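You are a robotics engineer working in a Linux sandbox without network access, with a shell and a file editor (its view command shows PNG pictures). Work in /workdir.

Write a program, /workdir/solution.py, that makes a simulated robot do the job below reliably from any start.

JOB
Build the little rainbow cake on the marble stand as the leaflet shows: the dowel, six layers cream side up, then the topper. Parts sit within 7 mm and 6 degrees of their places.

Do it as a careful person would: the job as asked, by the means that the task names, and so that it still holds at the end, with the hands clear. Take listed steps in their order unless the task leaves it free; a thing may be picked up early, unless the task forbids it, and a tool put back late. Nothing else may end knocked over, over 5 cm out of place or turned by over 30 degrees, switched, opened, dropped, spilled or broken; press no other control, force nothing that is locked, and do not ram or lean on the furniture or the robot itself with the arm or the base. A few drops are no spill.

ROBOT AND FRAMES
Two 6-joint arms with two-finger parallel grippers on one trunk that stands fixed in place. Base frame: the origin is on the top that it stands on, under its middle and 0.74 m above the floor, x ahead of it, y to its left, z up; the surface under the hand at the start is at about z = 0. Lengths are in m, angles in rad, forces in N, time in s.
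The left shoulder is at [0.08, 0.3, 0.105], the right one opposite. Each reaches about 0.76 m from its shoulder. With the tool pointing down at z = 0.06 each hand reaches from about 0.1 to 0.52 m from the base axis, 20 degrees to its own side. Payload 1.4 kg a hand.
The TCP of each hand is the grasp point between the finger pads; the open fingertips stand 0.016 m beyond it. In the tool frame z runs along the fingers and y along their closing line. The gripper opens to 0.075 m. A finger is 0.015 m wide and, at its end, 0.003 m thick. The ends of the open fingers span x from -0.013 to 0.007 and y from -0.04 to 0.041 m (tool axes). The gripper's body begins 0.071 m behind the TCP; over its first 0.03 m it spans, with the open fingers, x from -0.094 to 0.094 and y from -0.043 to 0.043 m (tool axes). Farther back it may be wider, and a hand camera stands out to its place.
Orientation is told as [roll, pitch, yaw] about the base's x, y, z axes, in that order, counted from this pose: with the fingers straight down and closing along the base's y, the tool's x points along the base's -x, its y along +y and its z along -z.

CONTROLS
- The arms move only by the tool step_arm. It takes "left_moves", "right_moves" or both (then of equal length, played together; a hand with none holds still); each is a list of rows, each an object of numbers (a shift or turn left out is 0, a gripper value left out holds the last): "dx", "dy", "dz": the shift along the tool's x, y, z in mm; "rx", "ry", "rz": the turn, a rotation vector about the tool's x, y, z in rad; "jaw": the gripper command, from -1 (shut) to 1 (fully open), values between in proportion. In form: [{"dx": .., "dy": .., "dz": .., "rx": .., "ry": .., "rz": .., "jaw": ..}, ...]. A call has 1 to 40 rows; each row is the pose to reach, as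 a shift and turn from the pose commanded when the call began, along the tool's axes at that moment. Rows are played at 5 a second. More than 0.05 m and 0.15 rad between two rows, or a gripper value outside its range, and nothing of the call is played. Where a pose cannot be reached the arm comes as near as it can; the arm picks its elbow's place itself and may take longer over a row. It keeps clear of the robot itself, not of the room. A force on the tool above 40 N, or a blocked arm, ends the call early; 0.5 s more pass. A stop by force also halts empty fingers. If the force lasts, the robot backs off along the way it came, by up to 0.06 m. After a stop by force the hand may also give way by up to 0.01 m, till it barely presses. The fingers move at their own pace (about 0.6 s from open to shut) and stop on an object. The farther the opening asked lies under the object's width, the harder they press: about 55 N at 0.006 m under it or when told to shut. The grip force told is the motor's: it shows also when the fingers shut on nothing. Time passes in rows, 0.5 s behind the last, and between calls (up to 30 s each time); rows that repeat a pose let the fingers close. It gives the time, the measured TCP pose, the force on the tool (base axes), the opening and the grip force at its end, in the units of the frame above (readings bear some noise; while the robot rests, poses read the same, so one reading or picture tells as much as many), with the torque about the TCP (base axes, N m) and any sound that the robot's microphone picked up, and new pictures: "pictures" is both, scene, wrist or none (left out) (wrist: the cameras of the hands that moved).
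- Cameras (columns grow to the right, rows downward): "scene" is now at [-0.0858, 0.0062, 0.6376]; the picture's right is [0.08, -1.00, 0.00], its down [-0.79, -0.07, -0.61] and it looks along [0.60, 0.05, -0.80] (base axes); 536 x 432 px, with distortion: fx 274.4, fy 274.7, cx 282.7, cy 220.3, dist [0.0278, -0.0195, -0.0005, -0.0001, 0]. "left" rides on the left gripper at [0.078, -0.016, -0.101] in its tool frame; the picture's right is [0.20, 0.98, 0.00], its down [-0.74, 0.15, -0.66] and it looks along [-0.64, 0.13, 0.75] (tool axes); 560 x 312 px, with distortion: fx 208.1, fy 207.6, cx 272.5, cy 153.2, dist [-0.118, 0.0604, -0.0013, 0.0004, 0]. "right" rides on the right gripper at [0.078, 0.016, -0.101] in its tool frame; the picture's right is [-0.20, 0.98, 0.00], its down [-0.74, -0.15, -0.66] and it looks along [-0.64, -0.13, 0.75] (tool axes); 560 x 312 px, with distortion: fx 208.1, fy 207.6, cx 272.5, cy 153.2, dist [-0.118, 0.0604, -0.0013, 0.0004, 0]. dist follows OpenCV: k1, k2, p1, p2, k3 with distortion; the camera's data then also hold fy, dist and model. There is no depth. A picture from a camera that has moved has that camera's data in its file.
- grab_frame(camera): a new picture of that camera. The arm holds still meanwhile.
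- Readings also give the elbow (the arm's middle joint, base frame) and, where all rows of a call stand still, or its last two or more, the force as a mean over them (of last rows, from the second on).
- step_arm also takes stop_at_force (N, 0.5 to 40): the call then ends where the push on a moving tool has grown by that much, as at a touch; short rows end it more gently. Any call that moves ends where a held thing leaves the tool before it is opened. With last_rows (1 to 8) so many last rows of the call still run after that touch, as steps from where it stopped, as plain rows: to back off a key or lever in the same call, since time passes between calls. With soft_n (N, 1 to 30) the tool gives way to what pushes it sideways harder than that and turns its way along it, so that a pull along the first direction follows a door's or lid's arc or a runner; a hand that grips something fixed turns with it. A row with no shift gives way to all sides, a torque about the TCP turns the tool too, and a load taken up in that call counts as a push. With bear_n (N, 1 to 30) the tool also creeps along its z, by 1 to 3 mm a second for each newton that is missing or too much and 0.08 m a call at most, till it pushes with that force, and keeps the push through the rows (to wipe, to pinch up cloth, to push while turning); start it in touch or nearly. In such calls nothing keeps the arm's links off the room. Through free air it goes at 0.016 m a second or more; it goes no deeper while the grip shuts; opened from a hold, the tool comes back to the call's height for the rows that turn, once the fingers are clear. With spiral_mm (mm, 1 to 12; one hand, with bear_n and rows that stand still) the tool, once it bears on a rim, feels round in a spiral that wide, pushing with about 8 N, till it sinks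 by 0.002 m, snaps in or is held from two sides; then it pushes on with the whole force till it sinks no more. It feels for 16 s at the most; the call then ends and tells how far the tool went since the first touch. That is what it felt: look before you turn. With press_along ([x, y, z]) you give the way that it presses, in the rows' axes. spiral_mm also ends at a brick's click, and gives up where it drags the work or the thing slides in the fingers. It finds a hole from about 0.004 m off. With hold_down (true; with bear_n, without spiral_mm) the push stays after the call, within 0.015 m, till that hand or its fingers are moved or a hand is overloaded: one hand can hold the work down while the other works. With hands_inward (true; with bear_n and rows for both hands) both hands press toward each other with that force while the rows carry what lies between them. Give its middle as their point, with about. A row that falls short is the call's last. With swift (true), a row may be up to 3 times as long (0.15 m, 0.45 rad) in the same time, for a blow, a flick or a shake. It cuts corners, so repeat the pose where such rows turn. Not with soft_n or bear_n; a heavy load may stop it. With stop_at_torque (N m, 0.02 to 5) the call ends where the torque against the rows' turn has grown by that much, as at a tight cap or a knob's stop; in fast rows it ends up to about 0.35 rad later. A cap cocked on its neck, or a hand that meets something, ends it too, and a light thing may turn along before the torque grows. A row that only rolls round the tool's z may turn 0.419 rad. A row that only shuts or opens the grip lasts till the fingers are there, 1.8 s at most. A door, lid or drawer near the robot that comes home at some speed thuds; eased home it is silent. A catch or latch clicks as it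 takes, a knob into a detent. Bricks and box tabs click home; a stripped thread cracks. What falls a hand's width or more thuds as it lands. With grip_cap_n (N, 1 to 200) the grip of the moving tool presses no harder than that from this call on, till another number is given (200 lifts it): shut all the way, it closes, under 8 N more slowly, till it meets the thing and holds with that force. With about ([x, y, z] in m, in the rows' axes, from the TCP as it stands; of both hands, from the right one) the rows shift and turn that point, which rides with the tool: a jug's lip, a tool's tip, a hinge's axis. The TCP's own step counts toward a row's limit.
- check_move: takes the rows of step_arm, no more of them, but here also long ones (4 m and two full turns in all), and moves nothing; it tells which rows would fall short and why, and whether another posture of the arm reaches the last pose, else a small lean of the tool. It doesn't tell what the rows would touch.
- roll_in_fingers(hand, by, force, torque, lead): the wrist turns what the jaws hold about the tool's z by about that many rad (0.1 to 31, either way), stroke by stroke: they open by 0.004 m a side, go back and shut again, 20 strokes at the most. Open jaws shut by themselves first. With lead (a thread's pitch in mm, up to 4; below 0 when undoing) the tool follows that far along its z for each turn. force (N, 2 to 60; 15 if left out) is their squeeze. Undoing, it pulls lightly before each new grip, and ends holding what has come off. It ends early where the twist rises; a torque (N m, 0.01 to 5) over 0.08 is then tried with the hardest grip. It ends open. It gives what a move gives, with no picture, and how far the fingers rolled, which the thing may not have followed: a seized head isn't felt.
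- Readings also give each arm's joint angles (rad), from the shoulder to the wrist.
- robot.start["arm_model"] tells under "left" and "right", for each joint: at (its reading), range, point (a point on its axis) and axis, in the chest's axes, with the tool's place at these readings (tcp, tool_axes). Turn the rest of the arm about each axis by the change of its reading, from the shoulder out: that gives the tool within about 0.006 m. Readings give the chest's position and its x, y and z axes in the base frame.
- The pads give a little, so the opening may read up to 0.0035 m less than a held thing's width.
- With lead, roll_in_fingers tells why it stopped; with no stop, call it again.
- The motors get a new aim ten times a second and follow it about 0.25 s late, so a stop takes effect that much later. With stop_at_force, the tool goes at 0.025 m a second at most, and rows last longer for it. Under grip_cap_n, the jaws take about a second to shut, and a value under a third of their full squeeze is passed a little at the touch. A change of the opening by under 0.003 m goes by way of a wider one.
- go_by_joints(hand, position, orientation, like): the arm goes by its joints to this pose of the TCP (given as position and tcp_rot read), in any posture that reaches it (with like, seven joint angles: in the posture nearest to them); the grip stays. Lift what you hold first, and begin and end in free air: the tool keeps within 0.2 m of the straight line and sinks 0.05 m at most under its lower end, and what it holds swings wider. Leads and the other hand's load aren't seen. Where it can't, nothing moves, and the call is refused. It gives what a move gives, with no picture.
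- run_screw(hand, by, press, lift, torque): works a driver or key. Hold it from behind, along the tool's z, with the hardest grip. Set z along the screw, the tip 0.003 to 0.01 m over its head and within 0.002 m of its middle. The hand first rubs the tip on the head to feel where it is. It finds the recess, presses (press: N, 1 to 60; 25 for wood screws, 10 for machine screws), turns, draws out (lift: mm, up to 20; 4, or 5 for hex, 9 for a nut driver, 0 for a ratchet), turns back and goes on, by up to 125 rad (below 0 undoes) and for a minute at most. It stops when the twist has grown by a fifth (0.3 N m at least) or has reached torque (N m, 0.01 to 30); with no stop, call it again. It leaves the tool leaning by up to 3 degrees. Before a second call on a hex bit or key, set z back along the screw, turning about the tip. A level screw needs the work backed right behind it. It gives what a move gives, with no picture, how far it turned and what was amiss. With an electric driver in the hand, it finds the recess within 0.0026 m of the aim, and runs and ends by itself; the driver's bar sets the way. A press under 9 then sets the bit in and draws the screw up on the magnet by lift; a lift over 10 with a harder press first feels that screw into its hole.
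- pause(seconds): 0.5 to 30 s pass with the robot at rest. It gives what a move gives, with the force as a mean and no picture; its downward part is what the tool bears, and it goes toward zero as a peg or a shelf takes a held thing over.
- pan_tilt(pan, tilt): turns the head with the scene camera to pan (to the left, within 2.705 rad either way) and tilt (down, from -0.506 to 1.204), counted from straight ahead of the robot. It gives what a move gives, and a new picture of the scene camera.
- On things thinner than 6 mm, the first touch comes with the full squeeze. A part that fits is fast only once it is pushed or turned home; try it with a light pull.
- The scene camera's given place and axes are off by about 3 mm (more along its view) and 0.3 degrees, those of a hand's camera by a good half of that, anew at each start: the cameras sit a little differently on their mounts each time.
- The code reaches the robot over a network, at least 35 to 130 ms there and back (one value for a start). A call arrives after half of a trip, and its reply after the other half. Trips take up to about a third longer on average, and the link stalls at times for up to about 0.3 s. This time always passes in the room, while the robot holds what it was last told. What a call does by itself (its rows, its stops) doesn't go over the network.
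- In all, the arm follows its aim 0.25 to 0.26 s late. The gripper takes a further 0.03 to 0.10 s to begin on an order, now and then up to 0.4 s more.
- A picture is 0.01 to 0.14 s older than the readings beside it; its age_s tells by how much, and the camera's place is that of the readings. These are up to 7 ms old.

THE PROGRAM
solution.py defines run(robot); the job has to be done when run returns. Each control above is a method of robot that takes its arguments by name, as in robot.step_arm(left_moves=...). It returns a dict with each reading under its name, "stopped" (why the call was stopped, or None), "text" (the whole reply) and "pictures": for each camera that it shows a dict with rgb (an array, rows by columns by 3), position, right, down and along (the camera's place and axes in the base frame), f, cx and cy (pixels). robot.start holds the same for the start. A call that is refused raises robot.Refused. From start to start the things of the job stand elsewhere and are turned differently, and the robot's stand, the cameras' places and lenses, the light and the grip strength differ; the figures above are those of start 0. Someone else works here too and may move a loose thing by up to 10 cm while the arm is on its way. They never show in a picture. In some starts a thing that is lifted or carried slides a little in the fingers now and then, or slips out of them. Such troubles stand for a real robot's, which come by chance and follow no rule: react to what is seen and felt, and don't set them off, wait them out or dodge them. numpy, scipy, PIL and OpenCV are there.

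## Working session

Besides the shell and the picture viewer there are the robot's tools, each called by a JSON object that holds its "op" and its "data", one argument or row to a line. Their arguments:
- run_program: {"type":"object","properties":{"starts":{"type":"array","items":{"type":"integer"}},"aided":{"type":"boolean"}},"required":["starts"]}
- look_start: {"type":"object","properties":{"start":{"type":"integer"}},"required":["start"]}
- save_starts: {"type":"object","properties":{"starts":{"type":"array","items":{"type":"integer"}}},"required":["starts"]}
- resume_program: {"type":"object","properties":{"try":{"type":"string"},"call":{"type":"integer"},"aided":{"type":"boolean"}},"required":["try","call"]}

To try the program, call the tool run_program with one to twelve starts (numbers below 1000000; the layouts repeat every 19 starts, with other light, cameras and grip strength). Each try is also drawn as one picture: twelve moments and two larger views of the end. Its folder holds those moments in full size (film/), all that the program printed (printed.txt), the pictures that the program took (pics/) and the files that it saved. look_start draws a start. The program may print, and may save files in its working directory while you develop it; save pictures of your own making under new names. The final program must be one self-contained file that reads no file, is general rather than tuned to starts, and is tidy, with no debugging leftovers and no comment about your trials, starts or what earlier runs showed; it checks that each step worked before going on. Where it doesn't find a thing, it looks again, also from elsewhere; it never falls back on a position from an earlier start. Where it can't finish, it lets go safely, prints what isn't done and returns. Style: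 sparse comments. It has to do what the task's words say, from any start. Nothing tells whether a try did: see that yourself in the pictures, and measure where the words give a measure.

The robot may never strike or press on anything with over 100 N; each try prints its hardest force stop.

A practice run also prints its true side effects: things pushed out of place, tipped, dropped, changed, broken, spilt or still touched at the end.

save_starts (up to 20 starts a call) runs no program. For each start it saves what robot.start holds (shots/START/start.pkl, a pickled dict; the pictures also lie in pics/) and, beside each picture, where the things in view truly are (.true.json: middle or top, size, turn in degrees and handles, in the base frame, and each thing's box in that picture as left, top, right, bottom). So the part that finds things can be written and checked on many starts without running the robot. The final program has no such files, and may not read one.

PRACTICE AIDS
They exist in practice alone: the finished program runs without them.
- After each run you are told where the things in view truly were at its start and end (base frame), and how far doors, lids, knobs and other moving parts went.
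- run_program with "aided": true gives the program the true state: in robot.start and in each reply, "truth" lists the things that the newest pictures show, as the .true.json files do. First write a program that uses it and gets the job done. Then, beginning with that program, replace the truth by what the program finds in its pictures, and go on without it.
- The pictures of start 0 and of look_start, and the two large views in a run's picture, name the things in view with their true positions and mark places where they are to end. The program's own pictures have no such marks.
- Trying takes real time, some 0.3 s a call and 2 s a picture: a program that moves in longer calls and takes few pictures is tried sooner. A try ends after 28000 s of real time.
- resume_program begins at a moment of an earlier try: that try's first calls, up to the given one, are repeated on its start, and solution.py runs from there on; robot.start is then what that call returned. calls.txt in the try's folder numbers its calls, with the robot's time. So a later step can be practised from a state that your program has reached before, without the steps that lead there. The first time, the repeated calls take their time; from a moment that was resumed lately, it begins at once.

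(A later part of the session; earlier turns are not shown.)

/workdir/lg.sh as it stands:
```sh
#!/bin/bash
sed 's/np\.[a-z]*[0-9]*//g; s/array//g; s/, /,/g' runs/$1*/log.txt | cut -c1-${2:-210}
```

```bash
cd /workdir && cat src/job.py
```

```text
PARKED = (-0.45, 0.25, 0.19, 0.5, 0.0)
LOOKOUTS = [(0.1, 0.2, 0.16, 0.3, 0.9), (0.6, 0.2, 0.15, 0.22, -0.6), (0.75, 0.24, 0.17, 0.55, 0.1)]


def posture(arm, inward, reach, z, lean, twist):
    """Joint angles for a pose told from the arm's foot, the same for both arms but mirrored."""
    sense = -np.sign(arm.chain.foot[1])
    p = np.r_[arm.chain.foot[:2], z] + turn(UP, sense * inward)[:, 0] * reach
    return arm.solve(pose(tool_axes(sense * (inward + twist), lean), p), 0.01)


class Baker:
    def __init__(self, robot):
        self.rig = Rig(robot)
        self.arms, self.room = self.rig.arms, Room(self.rig)
        self.calibration = Calibration(self.arms)
        self.parts = [Dowel("dowel", 0), *(Layer(name, k) for k, name in enumerate(ORDER, 1)), Topper("topper", len(ORDER) + 1)]
        self.placed = 0
        self.marks, self.mouths, self.practised = {}, {}, set()
        self.busy = self.hold = self.width = self.grasp_cost = None

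    def hindered(self, arm, goal, opening):
        other = self.rig.other(arm)
        return apart(arm.body(goal, opening), other.body(other.q)) < 0.025 or self.room.route(arm, goal, opening)[1] > 0.006

    def go(self, arm, goal, opening=None, insist=True):
        """Travel through free air; with insist, the other arm makes way if it has to."""
        if not reached(goal):
            raise Trouble("a pose is out of reach")
        if np.abs(goal - arm.aim).max() < 0.02 and abs((opening or arm.opening) - arm.opening) < 0.003:
            return
        other, widest = self.rig.other(arm), max(opening or 0, arm.opening)
        if insist and self.hindered(arm, goal, widest):
            self.go(other, posture(other, *PARKED), insist=False)
        rows, lack = self.room.route(arm, goal, widest)
        log('way', arm.side, len(rows), 'lack', mm(lack)) if lack > 0 else 0
        if lack > 0.02:
            raise Trouble("there is no clear way")
        self.rig.move(arm, rows, goal, opening=opening)

    def stow(self, arm):
        if arm.aim is not None and self.room.board:
            self.go(arm, posture(arm, *PARKED), insist=False)
        self.rig.anchor(arm, posture(arm, *PARKED))

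    def park(self):
        idle, busy = sorted(self.arms, key=lambda arm: arm is self.busy)
        try:
            self.stow(idle)
        except Trouble:
            idle, busy = busy, idle
            self.stow(idle)
        self.stow(busy)

    def mouth(self):
        return self.calibration.x[self.marks["mouth"]].copy()

    def note_cake(self, stand):
        things, self.room.stand = self.room.things, stand
        things["stand"] = Cylinder(pose(p=stand * [1, 1, 0]), STAND_R, STAND_TOP)
        if self.placed:
            things["dowel"] = Cylinder(pose(p=stand), 0.009, POLE)
            crown = (self.placed == len(self.parts)) * (TOPPER_H - PIN_L - LAYER_H)
            things["cake"] = Cylinder(pose(p=stand), LAYER_R, (self.placed - 1) * LAYER_H + crown)

    def note_part(self, part, T):
        middle = apply(T, part.middle)
        R = swing(T[:3, 2], UP) @ T[:3, :3] if T[2, 2] > np.cos(part.plumb) else T[:3, :3]
        part.T = pose(R, middle - R @ part.middle)
        self.room.things[part.name] = part.solid()

    def note_layers(self, view, layers, gate):
        """Keep the loose layers as solids and as landmarks; one that lies farther off than gate has been moved."""
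        sighted = []
        for name, found in layers.items():
            top, mark = apply(found.T, SPONGE_H * UP), self.marks.get(name)
            if name in ORDER[:max(self.placed - (self.hold is None), 0)] or found.match < 0.85 and mark:
                continue
            if mark is None or norm(top - self.calibration.x[mark]) > gate + 0.15 * norm(top - view.T[:3, 3]) ** 2:
                log('new place of', name, mm(found.p))
                level = 0.003 if -0.008 < self.room.off_board(top) < 0.04 or view.arm else 0.0007
                self.marks[name] = self.calibration.landmark(top, [0.006, 0.006, level])
                self.room.things[name] = Cylinder(found.T, LAYER_R, LAYER_H)
                if name in ORDER:
                    self.note_part(self.parts[1 + ORDER.index(name)], found.T)
            sighted.append((self.marks[name], top, True))
        if view.arm:
            self.calibration.add(view, sighted)

    def covered(self, view, skip, more=()):
        """Mask of the things that are known."""
        hulls = [*more, *(solid.hull for name, solid in self.room.things.items() if name not in (*skip, "trunk", "leaflet"))]
        mask = np.any([masked(view, hull) for hull in hulls if apply(inv(view.T), hull)[:, 2].min() > 0.02], 0)
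        return ndimage.binary_dilation(mask | view.robot, iterations=2)

    def take_stock(self, view):
        """Enter the furniture, the stand and the layers that a picture of the scene camera shows."""
        room, board, leaflet = self.room, find_board(view), find_leaflet(view)
        if board:
            room.board = Box(shifted(board.T, -0.05 * UP), BOARD_HALF + 0.05 * UP)
        if leaflet:
            room.things["leaflet"] = leaflet
        view.screen = self.rig.screen = room.things.get("leaflet")
        stand = room.board and find_stand(view, room)
        log('stock', board and (mm(board.p), round(board.match, 2)), leaflet and mm(leaflet.hull.mean(0)), stand and (mm(stand.p), round(stand.match, 2)))
        if stand and (room.stand is None or norm(stand.p - room.stand) > 0.015):
            self.note_cake(stand.p)
            self.marks["mouth"] = self.calibration.landmark(stand.p + (self.placed > 0) * POLE * UP, [0.007, 0.007, 0.0007])
            self.practised.clear()
        if room.board and room.stand is not None:
            self.note_layers(view, find_layers(view, room, ([0.01, 0.01, 0.0005], 0.2)), -0.06)
            cloth = find_cloth(view, self.covered(view, ["cloth"]))
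            if cloth:
                room.things["cloth"] = cloth
            return True

    def search(self, part, view):
        """Of the places that have proved empty, only the last one gets a second look."""
        found = part.search(view, self.room, self.covered(view, [part.name, "stand", "rest"], part.empty[:-1]))
        log('search', part.name, found and (mm(found.p), mm(found.axis)), truth(part))
        if found:
            self.note_part(part, found.T)
        return found

    def lookouts(self):
        """Pictures of the table from the head and then, once the arms are calibrated, from the hands."""
        self.park()
        for pan in (0.0, -0.5, 0.5):
            view = self.rig.overlook(pan)
            if self.take_stock(view):
                yield view
        if not self.room.board or self.room.stand is None:
            raise Trouble("the board with the stand is not to be seen")
        for arm, spec in itertools.product(self.arms, LOOKOUTS * bool(self.calibration.sightings)):
            self.go(arm, posture(arm, *spec), NARROW)
            yield self.rig.look(arm)

    def survey(self, *wanted):
        """Look from one place after another till the wanted parts are found."""
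        for view in self.lookouts():
            wanted = [part for part in wanted if not self.search(part, view)]
            if not wanted:
                return True

    def calibrate(self):
        views = {arm: [] for arm in self.arms}
        for spec in LOOKOUTS:
            paths = {arm: spaced(arm, [arm.aim, posture(arm, *spec)]) for arm in views}
            self.rig.play({arm: np.vstack([path, path[-1]]) for arm, path in paths.items()})
            for arm in views:
                views[arm].append(self.rig.look(arm))
        for arm in views:
            arm.find_mount(views[arm])
            for view in views[arm]:
                layers = find_layers(view, self.room)
                self.note_layers(view, {name: layers[name] for name in layers if name in self.marks}, 0.07)
        self.calibration.solve((200, 50, 20, 10, 5, 5))

    def inspect(self, arm, part):
        """Measure the part from close by."""
        view = self.rig.look(arm)
        layers = find_layers(view, self.room)
        self.note_layers(view, layers, 0.016)
        self.calibration.solve()
        before, view.T = view.T, arm.tool() @ arm.mount
        found = Fit(view.T @ inv(before) @ layers[part.name].T) if part.name in layers else part.spot(view, part.T)
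        log('spot', mm(view.T[:3, 3] - before[:3, 3]), found and (mm(found.p), mm(found.axis), round(found.match, 2)), 'was', mm(part.T[:3, 3]), truth(part))
        if not found:
            part.empty.append(part.solid().hull)
            raise Trouble("it is not where it was")
        self.note_part(part, found.T)

    def tell_ends(self, dowel):
        """Look along a fallen dowel to learn which end has the bore."""
        middle, axis = apply(dowel.T, dowel.middle), dowel.T[:3, 2]
        for arm in sorted(self.arms, key=lambda arm: -abs(unit(middle - arm.chain.foot) @ axis)):
            other = self.rig.other(arm)
            q = self.room.viewpoint(arm, middle, along(axis, [-0.07, 0.07]), other.body(other.q), across(axis), 0.6)
            if q is None:
                continue
            self.go(arm, q, NARROW)
            view = self.rig.look(arm)
            found = dowel.spot(view, dowel.T)
            facing = found and unit(view.T[:3, 3] - middle) @ found.axis
            if found and abs(facing) > 0.3:
                flip = pose(turn(AHEAD, np.pi), DOWEL_L * UP)
                T = found.T if facing > 0 else found.T @ flip
                log('ends', arm.side, round(facing, 2), round(found.match, 2), round(bore_darkness(view, T), 2))
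                return self.note_part(dowel, T if bore_darkness(view, T) > 0.22 else T @ flip)
        raise Trouble("its ends are not to be seen")

    def approach(self, part, planner):
        """Hover where the best grasp begins and measure the part from there; returns that grasp's index."""
        arm = None
        for reluctance in (0, 0.7, 1.5, 3, 6):
            option = planner.choose(arm, reluctance)
            if option.arm is None:
                raise Trouble("there is no way to grasp it")
            tool, opening = part.T @ part.grasps[option.index], gape(part.widths[option.index])
            change = part.backed(tool) - option.arm.tool()
            log('choose', part.name, option.arm.side, round(option.cost, 2), 'lean', round(part.lean[option.index], 2), 'width', mm([opening, part.grips[option.index]]), 'q', option.arm.solve(tool))
            if option.arm is arm and norm(change[:3, 3]) < 0.03 and np.abs(change).max() < 0.3:
                if abs(arm.opening - opening) > 0.004:
                    self.rig.grip(arm, opening)
                return option.index
            arm = self.busy = option.arm
            other, stations = self.rig.other(arm), planner.stations(arm, tool)
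            if not reached(stations).all() or apart(other.body(other.q), arm.body(stations, WIDE)) < 0.05:
                self.go(other, posture(other, *PARKED), insist=False)
            self.go(arm, arm.solve(part.backed(tool), 0.04), opening)
            self.inspect(arm, part)
        raise Trouble("it does not stay in one place")

    def pick(self, part, planner):
        index = self.approach(part, planner)
        rig, arm, grasp, width = self.rig, self.busy, part.grasps[index], part.grips[index]
        part.missed.append(part.T @ grasp)
        far, near = (part.backed(part.T @ grasp, share) for share in (0.7, 0.17))
        rows, higher = np.vstack([line(arm, arm.tool(), far), line(arm, far, near)]), 0.0
        for tolerance in (0.0033, 0.0037, 0.0045, 0.0055):
            goal = shifted(part.T @ grasp, higher * UP)
            rig.settle(arm, shaken(np.vstack([rows, line(arm, arm.tool(rows[-1]), goal, 0.0025)])))
            # A fingertip that bears on the table holds the joints back.
            higher += 0.6 * (0.005 - higher) * (np.abs(arm.aim - arm.q).max() > 0.025)
            view = rig.look(arm)
            found = part.spot(view, part.T) if part.number == 0 else part.check(view, part.T)
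            moved = found and apply(found.T, part.middle) - apply(part.T, part.middle)
            if not found or norm(moved) > 0.025 or norm(found.axis - part.T[:3, 2]) > 0.35:
                log('at grasp', found and (mm(moved), mm(found.axis), round(found.match, 2)), truth(part))
                raise Trouble("it is not between the fingers")
            if norm(moved) > 0.01 and self.room.distance(arm, arm.body(arm.q) + moved, [part.name]).min() < 0:
                raise Trouble("it lies too near to something else")
            part.T = shifted(part.T, moved)
            off, rows = (inv(arm.tool()) @ part.T @ grasp)[:3, 3], [arm.q]
            log('at grasp', mm(found.p), mm(found.axis), round(found.match, 2), 'off', mm(off), 'lag', mm(arm.aim - arm.q), truth(part))
            if np.abs(off * [1.1, 0.8, 1]).max() < tolerance:
                break
        else:
            raise Trouble("the fingers do not get round it")
        if part.number == 0 and part.lies():
            self.lower(arm.tool(), 0.008)
        hold = shifted(inv(arm.tool()) @ part.T, -off[1] * LEFT)
        rig.grip(arm, 0)
        log('opening', mm(arm.opening), truth(part))
        if abs(arm.opening + 0.0013 - width) > 0.002 + 0.07 * width:
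            part.empty += [part.solid().hull] * (arm.opening < 0.002)
            raise Trouble("the fingers missed it")
        self.width, self.grasp_cost = arm.opening, part.costs[index]
        part.missed, part.empty, part.lifted = [], [], True
        self.note_hold(part, hold)
        self.room.things.pop(part.name, None)
        self.marks.pop(part.name, None)
        rig.glide(arm, shifted(arm.tool(), part.lift * UP), 0.006)

    def note_hold(self, part, hold):
        self.hold = None if hold is None else part.squared(hold)
        self.busy.load = np.zeros((0, 3)) if hold is None else apply(hold, part.shape.hull)

    def lower(self, goal, most):
        """Slide down to the goal, and on by at most that much till the part bears; returns how far it stays above."""
        arm = self.busy
        for beyond in np.minimum(np.arange(0.005, most + 0.006, 0.007), most):
            rows = line(arm, arm.tool(), shifted(goal, -beyond * UP), 0.005)
            self.rig.move(arm, shaken(np.vstack([rows, [rows[-1]] * 4])))
            above = (arm.tool() - goal)[2, 3]
            log('lowered', mm((arm.tool() - goal)[:3, 3]), 'beyond', mm(beyond))
            if above + beyond > 0.0025:
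                break
        return above

    def release(self, part):
        arm = self.busy
        T = arm.tool()
        self.rig.grip(arm, gape(self.width))
        self.note_hold(part, None)
        self.rig.glide(arm, part.backed(T), 0.01)

    def lay_down(self, part, T):
        arm = self.busy
        log('lay down at', mm(T[:3, 3]), mm(T[:3, 2]))
        self.go(arm, arm.solve(shifted(T @ inv(self.hold), part.lift * UP), 0.04))
        self.lower(T @ inv(self.hold), 0.012)
        T = arm.tool() @ self.hold
        self.release(part)
        self.note_part(part, T)

    def follow(self, part, reach):
        """A picture of the holding hand and then one of the other, each with the held part as found in it."""
        arm, watcher = self.busy, self.rig.other(self.busy)
        view, shift = self.rig.look(arm), self.mouths[watcher] - self.mouths[arm]
        found = part.check(view, arm.tool() @ self.hold)
        yield view, found
        view = self.rig.look(watcher)
        yield view, part.track(view, shifted(found.T, shift), reach)

    def sight(self, part, reach, first):
        """Where both hands' cameras show the held part and the mouth of its place, in the holding arm's frame.

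        At first the mouth may lie outside the holding hand's picture; the third result tells whether both saw it.
        """
        arm, seen, mouths, views, sure = self.busy, [], [], [], True
        for view, found in self.follow(part, reach + 0.004):
            a = view.arm
            if not found:
                raise Trouble(f"the {a.side} hand does not see it in the fingers")
            hidden = ndimage.binary_dilation(masked(view, apply(found.T, part.shape.hull)), iterations=3)
            mouth = find_mouth(view, part.number, self.mouths[a], reach, hidden)
            if first and a is arm and not (mouth and view.project(mouth.p)[1] > 8):
                mouth, sure = Fit(pose(p=self.mouths[a])), False
            if not mouth:
                raise Trouble(f"the {a.side} hand does not see its place")
            self.mouths[a] = mouth.p
            log('  ', a.side, 'held', mm(found.p), mm(found.axis), round(found.match, 2), 'mouth', mm(mouth.p), mm(mouth.axis), round(mouth.match, 2))
            seen.append(found), mouths.append(mouth), views.append(view)
        if part.number == 0 and seen[1].p[2] - mouths[1].p[2] > 0.018:
            seen[1] = Fit(slide_to_end(views[1], seen[1].T))
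        rays, to = ([found.p - view.T[:3, 3] for found, view in zip(fits, views)] for fits in (mouths, seen))
        sides = np.vstack([across(np.array(rays)), np.cross(across(rays[1]), unit(rays[1]))])
        offset = np.linalg.solve(sides, (sides * [*to, to[1]]).sum(1))
        axis, before = unit(np.cross(*np.cross([found.axis for found in seen], rays))), (arm.tool() @ self.hold)[:3, 2]
        change = axis * np.sign(axis[2]) - before
        axis = before + change * max(0.5, 1 - 0.02 / norm(change))
        rise = np.cross(sides[0], unit(rays[0]))
        slid = rise @ (to[0] - offset)
        log('   resid', mm(slid))
        if abs(slid) > 0.015:
            raise Trouble("the hands' cameras disagree on where it is")
        # The topper is too small to tell its own distance from the camera.
        end = mouths[0].p + offset if sure and part is self.parts[-1] else seen[0].p - slid / rise[2] * UP
        self.note_hold(part, inv(arm.tool()) @ pose(swing(seen[0].axis, axis) @ seen[0].T[:3, :3], end))
        now = arm.tool() @ self.hold
        self.mouths[arm], self.views = now[:3, 3] - offset, views
        return now, self.mouths[arm], sure

    def in_line(self, part):
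        """Whether both hands' cameras show the held part upright and in line with its place."""
        for view, found in self.follow(part, 0.01):
            mouth = self.mouths[view.arm]
            side = across(mouth - view.T[:3, 3])
            log('   in line', view.arm.side, found and (mm((found.p - mouth) @ side), mm(found.axis @ side), mm(found.p - mouth)[2], round(found.match, 2)))
            if not found or abs((found.p - mouth) @ side) > 0.005 or abs(found.axis @ side) > 0.23:
                return False
        return True

    def engage(self, part):
        """Line the part up over the mouth and sink it a little way in, by the shoulder alone so that it keeps its line."""
        rig, arm, sure = self.rig, self.busy, False
        for attempt in range(9):
            now, mouth, sure = self.sight(part, 0.01 if sure else 0.03, attempt == 0)
            offset, upright = now[:3, 3] - mouth, swing(now[:3, 2], UP) @ now[:3, :3]
            _, joints, axes = arm.chain.frames(arm.q)
            sink = np.cross(axes[1], now[:3, 3] - joints[1])
            miss = offset - sink * offset[2] / sink[2]
            log('offset', mm(offset), 'miss', mm(miss[:2]), 'axis', mm(now[:2, 2]), 'mouth', mm(mouth), truth(part), truth(self.parts[0]) if part.number else '')
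            level = norm(now[:2, 2]) < 0.05 + 0.005 * attempt
            if sure and level and norm(miss) < 0.0012 + 0.0001 * attempt and offset[2] < NEAR + 0.009:
                before, q = arm.tool(), arm.aim.copy()
                q[1] = arm.q[1] + STICTION[1] + (offset[2] + 0.01) / -sink[2]
                rig.move(arm, np.linspace(arm.aim, q, 9)[1:], q)
                depth = mouth[2] - (arm.tool() @ self.hold)[2, 3]
                log('sunk to', mm(depth), 'lag', mm(arm.aim - arm.q))
                if depth > 0.0055 and self.in_line(part):
                    return pose(upright, mouth)
                rig.move(arm, np.linspace(arm.aim, arm.solve(shifted(before, 0.008 * UP), 0), 4)[1:])
            height = offset[2] if NEAR < offset[2] < NEAR + 0.005 else NEAR
            goal = pose(upright, mouth + sink * height / sink[2]) @ inv(self.hold)
            rig.settle(arm, shaken(line(arm, arm.tool(), goal)))
        raise Trouble("it will not go in")

    def place(self, part, planner, misses):
        """Put the held part in its place, or else lay it down for a better grasp."""
        rig, arm, watcher = self.rig, self.busy, self.rig.other(self.busy)
        grasps, widths, regrasp = inv(self.hold)[None], np.array([self.width]), misses >= 2
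        direct = planner.seat(arm, grasps, widths)
        direct.cost += self.grasp_cost
        layover = planner.layover(arm, grasps, widths, np.zeros(1)) if regrasp or direct.cost > EASY else Option()
        log('seat cost', round(direct.cost, 2), 'layover', round(layover.cost, 2))
        if layover.cost < min(direct.cost + regrasp * HARD, HOPELESS):
            return self.lay_down(part, layover.T)
        if misses >= 4 or np.isinf(direct.cost):
            self.lay_down(part, planner.set_aside(arm, self.hold))
            raise Trouble("it cannot be put in place with this grasp")
        seat = direct.T
        down, over = part.reach_down(grasps[0]), shifted(seat, HOVER * UP)
        tools = shifted(seat, along(UP, [HOVER, -down / 2, -down]))
        busy = arm.body(arm.solve(np.vstack([tools, part.backed(tools[1:])]), -1), gape(self.width))
        viewpoint = self.room.viewpoint(watcher, planner.mouth, part.watched, busy, planner.mouth - (seat @ arm.mount)[:3, 3], part.slope)
        if viewpoint is None:
            raise Trouble("the other hand has nowhere to watch from")
        parked = np.abs(watcher.aim - posture(watcher, *PARKED)).max() < 0.1
        if not parked and not self.hindered(watcher, viewpoint, watcher.opening):
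            self.go(watcher, viewpoint, NARROW, insist=False)
        self.go(arm, arm.solve(over, 0.04))
        self.go(watcher, viewpoint, NARROW, insist=False)
        self.mouths = {a: planner.mouth for a in self.arms}
        if (arm, type(part)) in self.practised:
            rig.settle(arm, shaken(line(arm, arm.tool(), shifted(seat, (NEAR + 0.004) * UP))))
        T = self.engage(part)
        for view in self.views:
            self.calibration.add(view, [(self.marks["mouth"], self.mouths[view.arm], view.arm is arm)])
        down = part.reach_down(inv(self.hold))
        above = self.lower(shifted(T, -down * UP) @ inv(self.hold), 0.012 * (down >= part.depth))
        if down - above < min(0.014, down - 0.005):
            raise Trouble("it does not slide home")
        self.release(part)
        if not self.confirm(part):
            raise Trouble("it does not sit in its place")
        self.practised.add((arm, type(part)))
        return True

    def confirm(self, part):
        for arm in (self.rig.other(self.busy), self.busy):
            view = self.rig.look(arm)
            miss = part.seat_miss(view, self.mouths[arm])
            log('confirm', arm.side, miss is not None and mm(miss), truth(part))
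            if miss is not None and norm(np.cross(miss, unit(self.mouths[arm] - view.T[:3, 3]))) < 0.007:
                return True

    def get_clear(self, part):
        """Draw the busy hand back from whatever it is at."""
        arm = self.busy
        if self.hold is not None and arm.opening < 0.5 * self.width:
            self.note_hold(part, None)
        if self.hold is not None:
            lack = (self.mouth()[2] if self.mouths else BOARD + 0.03) + part.lift - (arm.tool() @ self.hold)[2, 3]
            if lack > 0.01:
                self.rig.glide(arm, shifted(arm.tool(), lack * UP))
        elif arm and self.room.distance(arm, apply(arm.tool(), 0.01 * UP)) < 0.02:
            self.width = max(arm.opening, 0.01)
            self.release(part)

    def recover(self, part):
        """Get clear after a failed step and look round; tells whether the part is in its place after all."""
        try:
            self.get_clear(part)
        except Trouble:
            self.stow(self.rig.other(self.busy))
            self.get_clear(part)
        if self.hold is None and self.mouths and self.confirm(part):
            self.park()
            return True
        self.mouths = {}
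        if not self.survey(*[part] * (self.hold is None)):
            part.empty = []
            raise Trouble("it is nowhere to be seen")
        if self.hold is None and part.number == 0 and part.lies():
            self.tell_ends(part)

    def add(self, part):
        failed, misses = part.T is None, 0
        for whim in (0, 0, 0.25, -0.25, 0, 0.45, -0.45, 0.1, -0.1, 0.3, -0.3, 0):
            self.arms[0].whim = self.arms[1].whim = whim * failed
            try:
                if failed and self.recover(part):
                    return True
                failed, planner = False, Planner(self.room, part, self.mouth())
                if self.hold is None:
                    misses = 0
                    self.pick(part, planner)
                if self.place(part, planner, misses):
                    return True
            except FAULTS as trouble:
                failed, misses = True, misses + 1
                print(f"{part.name}: {trouble}")
                log('TROUBLE', part.name, trouble, truth(part), '' if isinstance(trouble, Trouble) else traceback.format_exc())
                trouble_hook(self)

    def prepare(self):
        self.survey(self.parts[0], self.parts[-1])
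        self.calibrate()

    def leave(self):
        """Put down what is still held and take the hands away."""
        if self.placed < len(self.parts) and self.busy:
            part = self.parts[self.placed]
            self.get_clear(part)
            if self.hold is not None:
                self.lay_down(part, Planner(self.room, part, self.mouth()).set_aside(self.busy, self.hold))
        self.park()

    def build(self):
        ready = self.room.stand is not None or persist(self.prepare)
        while ready and self.placed < len(self.parts) and self.add(self.parts[self.placed]):
            self.room.things.pop(self.parts[self.placed].name, None)
            self.placed, self.mouths = self.placed + 1, {}
            self.calibration.solve()
            if self.placed == 1:
                self.marks["mouth"] = self.calibration.landmark(self.mouth() + POLE * UP, [0.003, 0.003, 0.001])
            self.note_cake(self.mouth() - POLE * UP)
            checkpoint(self)
        persist(self.leave)
        left = [part.name for part in self.parts[self.placed:]]
        print("Not put in place: " + ", ".join(left) if left else "The cake is built.")


def persist(step):
    for _ in range(3):
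        try:
            step()
            return True
        except FAULTS as trouble:
            print(trouble)


def run(robot):
    Baker(robot).build()
```

```bash
cd /workdir && cat src/parts.py src/room.py src/exp_drop.py src/rec.py
```

```text
HEADINGS, LEANS = circle(24), np.radians(np.arange(-177, 180, 6))
FALLEN = np.vstack([tipped(0, [0, np.pi], 0), tipped(*grid(circle(12), np.radians([35, 90, 145]), [0]))])


def grasp_poses(heading, lean, level, pad):
    R = tool_axes(heading, lean)
    return pose(R, along(UP, level) - times(R, along(UP, pad)))


class Part:
    """A part of the cake. Its origin is the end that goes first onto or into its place, and its z points up there.

    depth is how far it slides from the mouth of its place to its seat. grasps are tool poses in its own frame,
    each with the width that the fingers have to clear and the grip that they then shut on.
    """
    lift, back_off, plumb, slope, facing, rolling = 0.03, 0.055, 0.08, 0.36, 0.0, 0.0

    def __init__(self, name, number):
        self.name, self.number, self.T = name, number, None
        self.missed, self.empty, self.lifted = [], [], False

    def lies(self):
        return abs(self.T[2, 2]) < 0.5

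    def solid(self):
        return Cylinder(self.T, self.radius, self.height)

    def backed(self, tools, share=1.0):
        return tools @ pose(p=-share * self.back_off * UP)

    def reach_down(self, grasps):
        """How much of the depth the hand can follow."""
        return np.full(grasps.shape[:-2], self.depth)

    def squared(self, hold):
        """The pose in the tool's frame once the pads have had their say."""
        return hold

    def check(self, view, T):
        """Track the part in a picture of the hand whose fingers are round it."""
        return self.track(view, T, 0.014)

    def seat_miss(self, view, mouth):
        """How far from its seat the picture shows the part; None if it isn't there."""
        top = mouth + (self.number == 0) * POLE * UP
        found = find_mouth(view, self.number + 1, top, 0.012)
        return found and found.p - top


class Layer(Part):
    shape, radius, height, middle = LAYER, LAYER_R, LAYER_H, LAYER_H / 2 * UP
    resting, rolling = np.vstack([tipped(0, np.pi / 2, circle(12)), FALLEN[:2]]), 4.0
    heading, lean = grid(HEADINGS, LEANS)
    level = 0.0075 + 0.0035 * np.sign(np.cos(lean))
    grasps = grasp_poses(heading, lean, level, 0.0097)
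    widths = grips = np.full(len(lean), 2 * LAYER_R)
    costs = 3 * np.minimum((lean - 0.66) ** 2, 1)

    def __init__(self, name, number):
        super().__init__(name, number)
        self.depth = POLE - (number - 1) * LAYER_H
        self.watched = np.vstack([ring(LAYER_R, 0.045, 6), ring(LAYER_R, -self.depth - 0.005, 6)])

    def reach_down(self, grasps):
        rise = np.maximum(-grasps[..., 2, 2], 0.1)
        return np.minimum(self.depth, (inv(grasps)[..., 2, 3] - PALM - 0.006) / rise)

    def search(self, view, room, hidden):
        plan = Plan(view, BOARD + LAYER_H, hidden)
        spots = plan.peaks(blur(sponge_hues(self.name)(plan.rgb)[1] * plan.seen, 6), 0.08)
        found = find_layers(view, room).get(self.name) or best_of(self.spot(view, pose(p=p - self.middle)) for p, _ in spots[:3])
        return found and room.rested(view, LAYER, found)

    def spot(self, view, T):
        turns = np.vstack([FALLEN, [T[:3, :3]]])
        guesses = guess_poses(view, LAYER, sponge_hues(self.name), apply(T, self.middle), turns, 0.03, False)
        log('   guesses', [(round(g.match), mm(g.axis)) for g in guesses[:3]])
        least = max(0.8 * guesses[0].match, 90)
        return best_of([fit_layer(view, guess.T, (0.01, 0.1)) for guess in guesses[:3] if guess.match > least], 0.52)

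    def track(self, view, T, reach):
        return track_layer(view, self.name, T, reach, (0.0015, 0.003))

    def check(self, view, T):
        found = track_layer(view, self.name, T, 0.014, (0.004, 0.1), 0.6)
        # The cream makes a layer seem tipped a little toward the camera.
        return found and Fit(pose(turn(across(found.p - view.T[:3, 3]), -0.052) @ found.T[:3, :3], found.p), found.match)


class Dowel(Part):
    shape, radius, height, middle = DOWEL, 0.009, DOWEL_L, DOWEL_L / 2 * UP
    resting = tipped(0, np.pi / 2, circle(12))
    lift, back_off, depth = 0.045, 0.065, SOCKET
    watched = np.vstack([ring(0.025, 0, 6), 0.075 * UP])
    # The fingertips reach past its axis by bite; only the lesser one is to be had while it lies.
    heading, lean, level, bite = grid(HEADINGS, LEANS[np.abs(np.sin(LEANS)) > 0.3], (0.045, 0.055, 0.07, 0.095), (0.004, 0.01))
    grasps = grasp_poses(heading, lean, level, TIP_PAD[2] - (bite - TIP_PAD[0] * np.abs(np.cos(lean))) / np.abs(np.sin(lean)))
    grips = np.full(len(lean), 2 * DOWEL_R)
    widths = grips * (bite > DOWEL_R)
    shows_foot = (lean > 0) & ((level + 0.02) * np.sin(lean) < 0.066)
    costs = np.where(shows_foot, 2 * (lean - 0.62) ** 2 + 30 * np.abs(level - 0.07) + (bite < DOWEL_R), np.inf)

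    def search(self, view, room, hidden):
        found = find_standing_dowel(view, hidden)
        if found and (not self.lifted or room.things["rest"].distance(found.p) < 0.01):
            room.things["rest"] = Box(find_rest(view, np.r_[found.p[:2], REST_TOP]), REST_HALF)
            return found
        found = self.T is not None and find_lying_dowel(view, room, hidden)
        return found and room.rested(view, DOWEL, found)

    def spot(self, view, T):
        if self.lies():
            found = trace_dowel(view, T, 0, 0.025, 0.25)
            return Fit(laid_level(view, found.T, T[2, 3]), found.match) if found.match > 0.3 else None
        depths = along(np.cross(UP, across(T[:3, 3] - view.T[:3, 3])), np.linspace(-0.03, 0.03, 7))
        found = best_of([trace_dowel(view, guess, REST_TOP - T[2, 3], 0.025, 0.06) for guess in shifted(T, depths)], 0.4)
        return found and Fit(slide_to_foot(view, found.T, REST_TOP), found.match)

    def track(self, view, T, reach):
        return trace_dowel(view, T, 0, reach, 0.15)

    def squared(self, hold):
        axis, (x, y, z) = hold[:3, 2], hold[:3, 3]
        return pose(swing(axis, axis * [1, 0, 1]) @ hold[:3, :3], (x, np.clip(y, -0.001, 0.001), z))

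    def check(self, view, T):
        return trace_dowel(view, T, 0, 0.004, 0.01)


class Topper(Part):
    shape, radius, height, middle = TOPPER, CLOUD_R, TOPPER_H, 0.03 * UP
    resting = np.vstack([tipped(0, *grid([ON_PIN, ON_PIN + 0.28], circle(12))), tipped(0, ON_ARCH, [np.pi / 2, -np.pi / 2])])
    back_off, depth, plumb, slope, facing = 0.072, PIN_L, 0.2, 0.3, 0.6
    watched = np.vstack([ring(LAYER_R, -LAYER_H, 6), ring(CLOUD_R, 0.075, 6)])
    by_arch = grid([0, np.pi], LEANS[(LEANS > -0.8) & (LEANS < 1.6)], [0.055], [ARCH_T], [2 * CLOUD_R, ARCH_T])
    by_cloud = grid(HEADINGS, LEANS, [0.0275], [2 * CLOUD_R], [2 * CLOUD_R])
    heading, lean, level, grips, widths = np.hstack([by_arch, by_cloud])
    grasps = grasp_poses(heading, lean, level, 0.008)
    # With too little lean the cloud hides the pin from the hand's camera.
    spare = lean - np.where(grips > ARCH_T, 0.75, 0.87)
    costs = np.minimum(np.where(spare < 0, 10, 1) * spare ** 2, 3) + 0.3 * (grips > ARCH_T) + 0.5 * (widths == ARCH_T)

    def reach_down(self, grasps):
        tips = apply(grasps, np.array([TIP_BACK, TIP_PAD, (-0.015, 0, 0.004)]))
        return np.minimum(self.depth, tips[..., 2].min(-1))

    def search(self, view, room, hidden):
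        return find_topper(view, room, hidden)

    def spot(self, view, T):
        guesses = guess_topper(view, apply(T, TOPPER.middle), 0.03, False, np.vstack([RESTING, [T[:3, :3]]]))
        log('   guesses', [(round(g.match), mm(g.axis)) for g in guesses[:3]])
        tilt = 0.1 if guesses[0].axis[2] > 0 else 0.005
        return best_of([fit(view, TOPPER, guess.T, (2, 1), (0.01, [tilt, tilt, 0.1])) for guess in guesses[:3] if guess.match > 90], 0.5)

    def track(self, view, T, reach):
        return track_topper(view, T, reach)

    def seat_miss(self, view, mouth):
        seat = mouth - PIN_L * UP
        guess = guess_topper(view, seat + TOPPER.middle, 0.012, False, turn(UP, circle(12, np.pi)))[0]
        found = fit(view, TOPPER, guess.T, (1,), (0.005, 0.05))
        log('   topper', round(guess.match), round(found.match, 2), mm(found.axis))
        if guess.match > 90 and abs(found.axis @ across(seat - view.T[:3, 3])) < 0.12:
            return apply(found.T, self.middle) - seat - self.middle


def apart(points, others):
    return np.minimum(cKDTree(others.reshape(-1, 3)).query(points, distance_upper_bound=0.1)[0].min(-1), 0.1)


class Room:
    """The board, the stand and the other solids on the table, by name."""

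    def __init__(self, rig):
        self.rig, self.board, self.stand = rig, None, None
        self.things = {"trunk": Cylinder(np.eye(4), 0.035, 0.7), "trunk foot": Cylinder(np.eye(4), 0.058, 0.08)}

    def height(self, points):
        return np.minimum(points[..., 2], self.board.distance(points))

    def distance(self, arm, points, skip=()):
        other = self.rig.other(arm)
        solids = [solid for name, solid in self.things.items() if name not in skip] + [*other.base, other.shoulder]
        return np.min([solid.distance(points) for solid in solids], 0)

    def off_board(self, p):
        return outside(np.abs(apply(self.board.back, p))[..., :2] - BOARD_HALF[:2])

    def landing(self, view, p, height):
        """Where the line of sight to p is that high over the stand, the board or the table."""
        uv = view.project(p)
        p = view.at_height(uv, STAND_TOP + height)
        if self.stand is not None and norm((p - self.stand)[:2]) < STAND_R:
            return p
        outward = self.off_board(view.at_height(uv, BOARD + height))
        return view.at_height(uv, height + BOARD * np.clip(1 - outward / 0.035, 0, 1))

    def rested(self, view, shape, found):
        """The same fit, moved along the line of sight till the thing rests on what is under it."""
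        middle = apply(found.T, shape.middle)
        height = middle[2] - apply(found.T, shape.hull)[:, 2].min()
        return Fit(shifted(found.T, self.landing(view, middle, height) - middle), found.match)

    def room_for(self, arm, q, opening, others):
        body = arm.body(q, opening)
        return np.minimum(np.minimum(self.distance(arm, body), self.height(body)).min(-1), apart(body, others) - 0.013)

    def raised(self, arm, q, z, inward):
        T = arm.tool(q)
        out, side, _ = turn(UP, arm.chain.bearing(T[:3, 3])).T
        p = T[:3, 3] + max(z - T[2, 3], 0) * UP - inward * out
        found = arm.solve(pose(turn(-side, np.arange(0, 1.0, 0.12)) @ T[:3, :3], p), 0.03)
        return found[reached(found)][0] if reached(found).any() else q

    def route(self, arm, goal, opening, wanted=0.028):
        """The shortest way to the goal that keeps clear, and by how much it fails to."""
        ends, other = np.array([arm.aim, goal]), self.rig.other(arm)
        others = other.body(other.q)
        places, rooms = arm.tool(ends)[:, :3, 3], self.room_for(arm, ends, opening, others)
        detours = [[self.raised(arm, q, z, inward) for inward in (0, 0.06, 0.13)] for z in (0, 0.09, 0.13, 0.17, 0.21, 0.26)
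                   for q in ends]
        ways = [[arm.aim, a, b, goal] for leaving, coming in zip(detours[::2], detours[1::2]) for a in leaving for b in coming]
        lengths = norm(np.diff(arm.chain.fk(np.array(ways))[..., :3, 3], axis=1)).sum(1)
        best = None, np.inf
        for i in np.argsort(lengths):
            rows = spaced(arm, ways[i], 0.015, 0.1)
            gone = norm(arm.tool(rows)[:, None, :3, 3] - places)
            need = np.minimum(wanted, (rooms - 0.004 + 0.22 * gone).min(1))
            lack = max((need - self.room_for(arm, rows, opening, others)).max(), -3 * arm.own_room(rows).min())
            if lack < best[1]:
                best = spaced(arm, ways[i]), lack
            if lack <= 0:
                break
        return best

    def viewpoint(self, arm, target, points, busy, beside, slope):
        """Joint angles at which this hand's camera sees the points round a target from the side, clear of the busy arm."""
        around, far, rise, pan, dip = grid(np.linspace(-0.8, 0.8, 9), (0.19, 0.215, 0.24, 0.28), slope + np.array([-0.12, 0, 0.12]),
                                           np.linspace(-0.5, 0.5, 5), (0.05, 0.18, 0.3))
        heading = arm.chain.bearing(target) + around
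        rays = turn(UP, heading) @ turn(LEFT, rise) @ AHEAD
        R = tool_axes(heading + pan, 0.85 - rise + dip)
        tools = pose(R, target - along(rays, far) - R @ arm.mount[:3, 3])
        q = arm.solve(tools)
        uv = arm.lens.pixels(apply(inv(tools @ arm.mount), target + points))
        free = ndimage.distance_transform_edt(np.pad(~arm.own_mask(NARROW)[1:-1, 1:-1], 1))
        shown = ndimage.map_coordinates(free, [uv[..., 1], uv[..., 0]], order=0).min(-1)
        costs = arm.strain(q) + 15 * far + 4 * (across(rays) @ across(beside)) ** 4 + 25 * (rise - slope) ** 2
        i = np.flatnonzero(reached(q) & (shown > 14))
        room = self.room_for(arm, q[i], NARROW, busy)
        if not (room > 0.008).any():
            return None
        j = np.argmin(costs[i] + (np.maximum(0.04 - room, 0) / 0.01) ** 2)
        log('viewpoint', arm.side, len(i), [float(x[i[j]].round(2)) for x in (around, far, rise, pan, dip)], 'room', mm(room[j]), 'cos', (across(rays[i[j]]) @ across(beside)).round(2))
        return q[i[j]]

_MAXT = 14
_play, _init, _pick = Rig.play, Baker.__init__, Baker.pick
_S = {}
def _new_init(self, robot):
    _init(self, robot)
    rng = np.random.default_rng(int(abs(robot.start['left_position'][2] * 1e4 + robot.start['right_position'][2] * 1e7)))
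    which = [0] * (rng.random() < 0.5) + list(rng.choice(np.arange(1, 7), 3, False)) + [7] * (rng.random() < 0.8)
    _S.update(b=self, count=0, drops={int(k): (1 + (rng.random() < 0.8), rng.random()) for k in which})
    log('DROPS', _S['drops'])
def _new_pick(self, part, planner):
    _S['count'] = 0
    _pick(self, part, planner)
def _new_play(self, paths, opening=None):
    b = _S['b']
    if b.hold is not None and b.busy in paths and b.placed in _S['drops'] and opening is None:
        _S['count'] += 1
        when, share = _S['drops'][b.placed]
        if _S['count'] == when:
            del _S['drops'][b.placed]
            arm, path = b.busy, paths[b.busy]
            k = len(path) - 1 if when == 1 else 1 + int(share * (len(path) - 1))
            _play(self, {arm: path[:k]})
            log('DROP', b.placed, mm((arm.tool() @ b.hold)[:3, 3]))
            _play(self, {arm: np.take(path, range(k, k + 3), 0, mode='clip')}, min(b.width + 0.03, WIDE))
            _play(self, {arm: np.array([arm.aim] * 4)})
            _play(self, {arm: np.array([arm.aim] * 2)}, 0)
            raise Trouble('test drop')
    _play(self, paths, opening)
Rig.play, Baker.__init__, Baker.pick = _new_play, _new_init, _new_pick


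import pickle, traceback, time as _time
np.set_printoptions(precision=4, suppress=True, linewidth=200)
def mm(x): return (np.asarray(x, float) * 1000).round(1).tolist()
_LOG = open('log.txt', 'w')
_REC = None
def log(*a):
    print('[%d %.0fs]' % (_REC.n, _REC.t), *a, file=_LOG, flush=True)
class Recorder:
    def __init__(s, robot):
        global _REC
        s.robot, s.start, s.Refused, s.n, s.t = robot, robot.start, robot.Refused, 0, robot.start['t']
        s.f = open('rec.pkl', 'wb'); s.truth = {}; s.dump('start', {}, robot.start); _REC = s
    def dump(s, name, k, r):
        r = dict(r)
        for t in r.get('truth') or []: s.truth[t['name']] = t
        if r.get('pictures'):
            r['pictures'] = {c: {**p, 'rgb': cv2.imencode('.png', np.asarray(p['rgb']))[1]} for c, p in r['pictures'].items()}
        pickle.dump((name, k, r), s.f); s.f.flush()
    def __getattr__(s, name):
        def call(**k):
            s.n += 1
            try: r = getattr(s.robot, name)(**k)
            except s.Refused as e:
                s.dump(name, k, {'refused': str(e)}); log('REFUSED', name, e); raise
            s.t = r.get('t', s.t); s.dump(name, k, r)
            odd = [l for l in r['text'].split('\n') if not l.startswith(('t:', 'left_', 'right_', 'chest', 'head', 'truth', 'pictures')) and 'joints allow' not in l and l != 'taken' and not l.startswith('stops so far')]
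            if odd or r.get('stopped'): log('NOTE', name, r.get('stopped'), str(odd)[:400])
            return r
        return call
_run = run
def run(robot):
    t0 = _time.time()
    try:
        if robot.start['t'] > 1: resumed(Recorder(robot)).build()
        else: _run(Recorder(robot))
    except Exception: log(traceback.format_exc()); print(traceback.format_exc()[-600:])
    log('real', round(_time.time() - t0), 'cpu', round(_time.process_time()))
def truth(part):
    t = _REC.truth.get({'dowel': 'cake dowel', 'topper': 'rainbow topper'}.get(part.name, part.name + ' sponge layer'))
    return ('TRUE', [round(x * 1000) for x in t['centre']], t.get('tilt'), t.get('yaw')) if t else ''

import sys, types, glob
def _register():
    m = sys.modules['sol'] = types.ModuleType('sol')
    for k, v in list(globals().items()):
        if isinstance(v, type) and v.__module__ in (Recorder.__module__, 'sol') and v is not Recorder: v.__module__ = 'sol'; setattr(m, k, v)
def checkpoint(b):
    _register(); robot = b.rig.robot; b.rig.robot = b.views = None
    pickle.dump((b, _REC.truth), open('state_%.1f.pkl' % _REC.t, 'wb')); b.rig.robot = robot
    log('CHECKPOINT')
def resumed(robot):
    _register()
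    f = min(glob.glob('/workdir/runs/*/state_*.pkl'), key=lambda f: abs(float(f.split('state_')[1][:-4]) - robot.start['t']))
    log('resume', f); b, _REC.truth = pickle.load(open(f, 'rb')); b.rig.robot = robot
    return b

_TROUBLES = [0]; _MAXT = 5
def trouble_hook(b):
    _TROUBLES[0] += 1; checkpoint(b)
    if _TROUBLES[0] >= _MAXT: raise RuntimeError('too many troubles')
```

```bash
cd /workdir && ls runs | tail -10; ./lg.sh 039_start177 230 | head -70; cat runs/039_start177*/printed.txt | head -30
```

```text
038_start163
038_start166
039_start171
039_start172
039_start173
039_start174
039_start175
039_start176
039_start177
039_start178
[3 2s] DROPS {0: (2,0.6111805489477414),6: (2,0.9051768548276053),1: (1,0.5531539882575313),3: (2,0.7809614694955281),7: (2,0.7208094935349472)}
[6 6s] stock ([342.5,80.0,4.0],(0.46)) [591.2,312.5,134.5] ([262.5,95.0,42.0],(0.9))
[6 6s] new place of red [249.2,345.1,8.3]
[6 6s] new place of blue [381.4,-115.4,8.1]
[6 6s] new place of yellow [194.8,-83.3,8.1]
[6 6s] new place of green [345.7,250.2,8.3]
[6 6s] new place of purple [472.2,308.1,8.1]
[6 6s] new place of brown [256.6,-200.4,8.2]
[6 6s] new place of orange [512.0,27.0,5.2]
[6 6s] new place of pink [350.1,-200.3,8.0]
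[6 6s] search dowel ([457.1,-101.5,14.5],[0.0,0.0,1000.0]) ('TRUE',[451,-100,74],0,-90.0)
[6 6s] topper guess ([488.7,-88.3,12.5],126)
[6 6s] search topper ([496.3,-89.5,5.0],[694.7,0.0,719.3]) ('TRUE',[523,-92,23],44,-91.0)
[15 21s] choose dowel right 0.01 lean 0.58 width [38.0,10.0] q [ 0.443   0.3384  1.6751  0.6229  1.5113 -0.1165]
[17 32s] spot [0.9,1.1,-6.0] ([456.2,-97.7,14.5],[3.0,-7.4,1000.0],(0.95)) was [457.1,-101.5,14.5] ('TRUE',[451,-100,74],0,-90.0)
[17 32s] choose dowel right -0.69 lean 0.58 width [38.0,10.0] q [ 0.4501  0.3132  1.6704  0.6214  1.5153 -0.1103]
[19 40s] at grasp [458.4,-97.8,14.5] [2.3,-5.5,1000.0] 1.18 off [-0.8,-0.2,1.5] lag [-0.8,-2.1,-2.5,-1.6,-1.3,-0.7] ('TRUE',[451,-100,74],0,-90.0)
[20 41s] opening 8.5 ('TRUE',[451,-100,74],0,-90.0)
[21 44s] seat cost 0.0 layover inf
[21 44s] viewpoint left 538 [-0.4,0.24,0.36,0.5,0.05] room 39.4 cos -0.55
[23 48s] DROP 0 [322.1,58.6,95.7]
[26 52s] TROUBLE dowel test drop ('TRUE',[317,57,78],0,-62.0) 
[26 52s] CHECKPOINT
[31 62s] stock ([342.5,80.0,4.0],(0.46)) [593.8,312.5,134.5] ([317.5,57.5,42.0],(0.87))
[31 62s] search dowel None ('TRUE',[317,57,78],0,-62.0)
[32 66s] stock ([345.0,82.5,4.0],(0.46)) [596.3,305.0,134.5] ([320.0,60.0,42.0],(0.89))
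[32 66s] search dowel ([307.3,54.1,47.0],[961.3,275.6,0.0]) ('TRUE',[317,57,78],0,-62.0)
[32 66s] viewpoint right 814 [-0.4,0.19,0.6,0.5,0.3] room 44.4 cos -0.2
[34 73s] viewpoint left 862 [-0.8,0.19,0.6,0.5,0.05] room 35.1 cos 0.99
[36 77s] TROUBLE dowel its ends are not to be seen ('TRUE',[311,72,86],14,-59.0) 
[36 77s] CHECKPOINT
[41 89s] stock ([342.5,80.0,4.0],(0.46)) [593.8,312.5,134.5] ([320.0,60.0,42.0],(0.87))
[41 89s] search dowel None ('TRUE',[318,58,78],0,-58.0)
[42 92s] stock ([345.0,65.0,4.0],(0.45)) [596.3,305.0,134.5] ([320.0,60.0,42.0],(0.88))
[42 92s] search dowel None ('TRUE',[318,58,78],0,-58.0)
[43 96s] stock ([342.5,62.5,4.0],(0.46)) [591.2,312.5,134.5] ([317.5,60.0,42.0],(0.87))
[43 96s] search dowel None ('TRUE',[318,58,78],0,-58.0)
[45 102s] search dowel ([482.6,-314.5,13.0],[-438.4,898.8,0.0]) ('TRUE',[318,58,78],0,-58.0)
[45 102s] viewpoint left 58 [0.0,0.24,0.48,0.5,0.3] room 40.0 cos 0.16
[47 108s] viewpoint right 845 [-0.6,0.19,0.6,-0.25,0.18] room 35.7 cos 0.58
[49 110s] TROUBLE dowel its ends are not to be seen ('TRUE',[318,58,78],0,-58.0) 
[49 110s] CHECKPOINT
[54 121s] stock ([342.5,80.0,4.0],(0.47)) [593.8,312.5,134.5] ([317.5,60.0,42.0],(0.86))
[54 121s] search dowel None ('TRUE',[318,58,78],0,-58.0)
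[55 125s] stock ([345.0,82.5,4.0],(0.45)) [596.3,305.0,134.5] ([320.0,60.0,42.0],(0.86))
[55 125s] search dowel None ('TRUE',[318,58,78],0,-58.0)
[56 129s] stock ([342.5,62.5,4.0],(0.46)) [591.2,312.5,134.5] ([317.5,60.0,42.0],(0.87))
[56 129s] search dowel None ('TRUE',[318,58,78],0,-58.0)
[58 135s] search dowel ([489.9,-329.1,13.0],[-438.4,898.8,0.0]) ('TRUE',[318,58,78],0,-58.0)
[58 135s] viewpoint left 27 [0.0,0.24,0.48,0.5,0.3] room 40.0 cos 0.16
[60 140s] viewpoint right 840 [-0.6,0.19,0.6,-0.25,0.18] room 35.7 cos 0.55
[62 143s] TROUBLE dowel its ends are not to be seen ('TRUE',[318,58,78],0,-58.0) 
[62 143s] CHECKPOINT
[67 154s] stock ([342.5,80.0,4.0],(0.47)) [593.8,312.5,134.5] ([317.5,60.0,42.0],(0.85))
[67 154s] search dowel None ('TRUE',[318,58,78],0,-58.0)
[68 158s] stock ([345.0,82.5,4.0],(0.45)) [596.3,305.0,134.5] ([320.0,60.0,42.0],(0.87))
[68 158s] search dowel None ('TRUE',[318,58,78],0,-58.0)
[69 162s] stock ([342.5,80.0,4.0],(0.46)) [591.2,312.5,134.5] ([317.5,60.0,42.0],(0.87))
[69 162s] search dowel None ('TRUE',[318,58,78],0,-58.0)
[71 168s] search dowel ([489.9,-329.2,13.0],[-438.4,898.8,0.0]) ('TRUE',[318,58,78],0,-58.0)
[71 168s] viewpoint left 27 [0.0,0.24,0.48,0.5,0.3] room 40.0 cos 0.16
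[73 173s] viewpoint right 840 [-0.6,0.19,0.6,-0.25,0.18] room 35.7 cos 0.55
[75 176s] TROUBLE dowel its ends are not to be seen ('TRUE',[318,58,78],0,-58.0) 
[75 176s] CHECKPOINT
[80 187s] stock ([342.5,80.0,4.0],(0.46)) [593.8,312.5,134.5] ([317.5,60.0,42.0],(0.86))
[80 187s] search dowel ([315.0,61.5,47.0],[997.6,69.8,0.0]) ('TRUE',[318,58,78],0,-58.0)
[80 187s] viewpoint left 857 [0.8,0.19,0.6,0.0,0.3] room 38.5 cos -0.09
[82 192s] ends left -0.84 0.44 0.19
[82 192s] choose dowel right 4.91 lean 2.04 width [28.0,10.0] q [0.8487 0.7465 1.0738 1.0161 1.8861 0.6952]
[85 207s] spot [-0.2,0.9,-0.2] None was [314.9,59.7,47.0] ('TRUE',[317,58,78],0,-58.0)
dowel: test drop
dowel: its ends are not to be seen
dowel: its ends are not to be seen
dowel: its ends are not to be seen
dowel: its ends are not to be seen
dowel: it is not where it was
dowel: its ends are not to be seen
dowel: its ends are not to be seen
dowel: its ends are not to be seen
dowel: its ends are not to be seen
dowel: its ends are not to be seen
dowel: its ends are not to be seen
Not put in place: dowel, purple, blue, green, yellow, orange, red, topper
```

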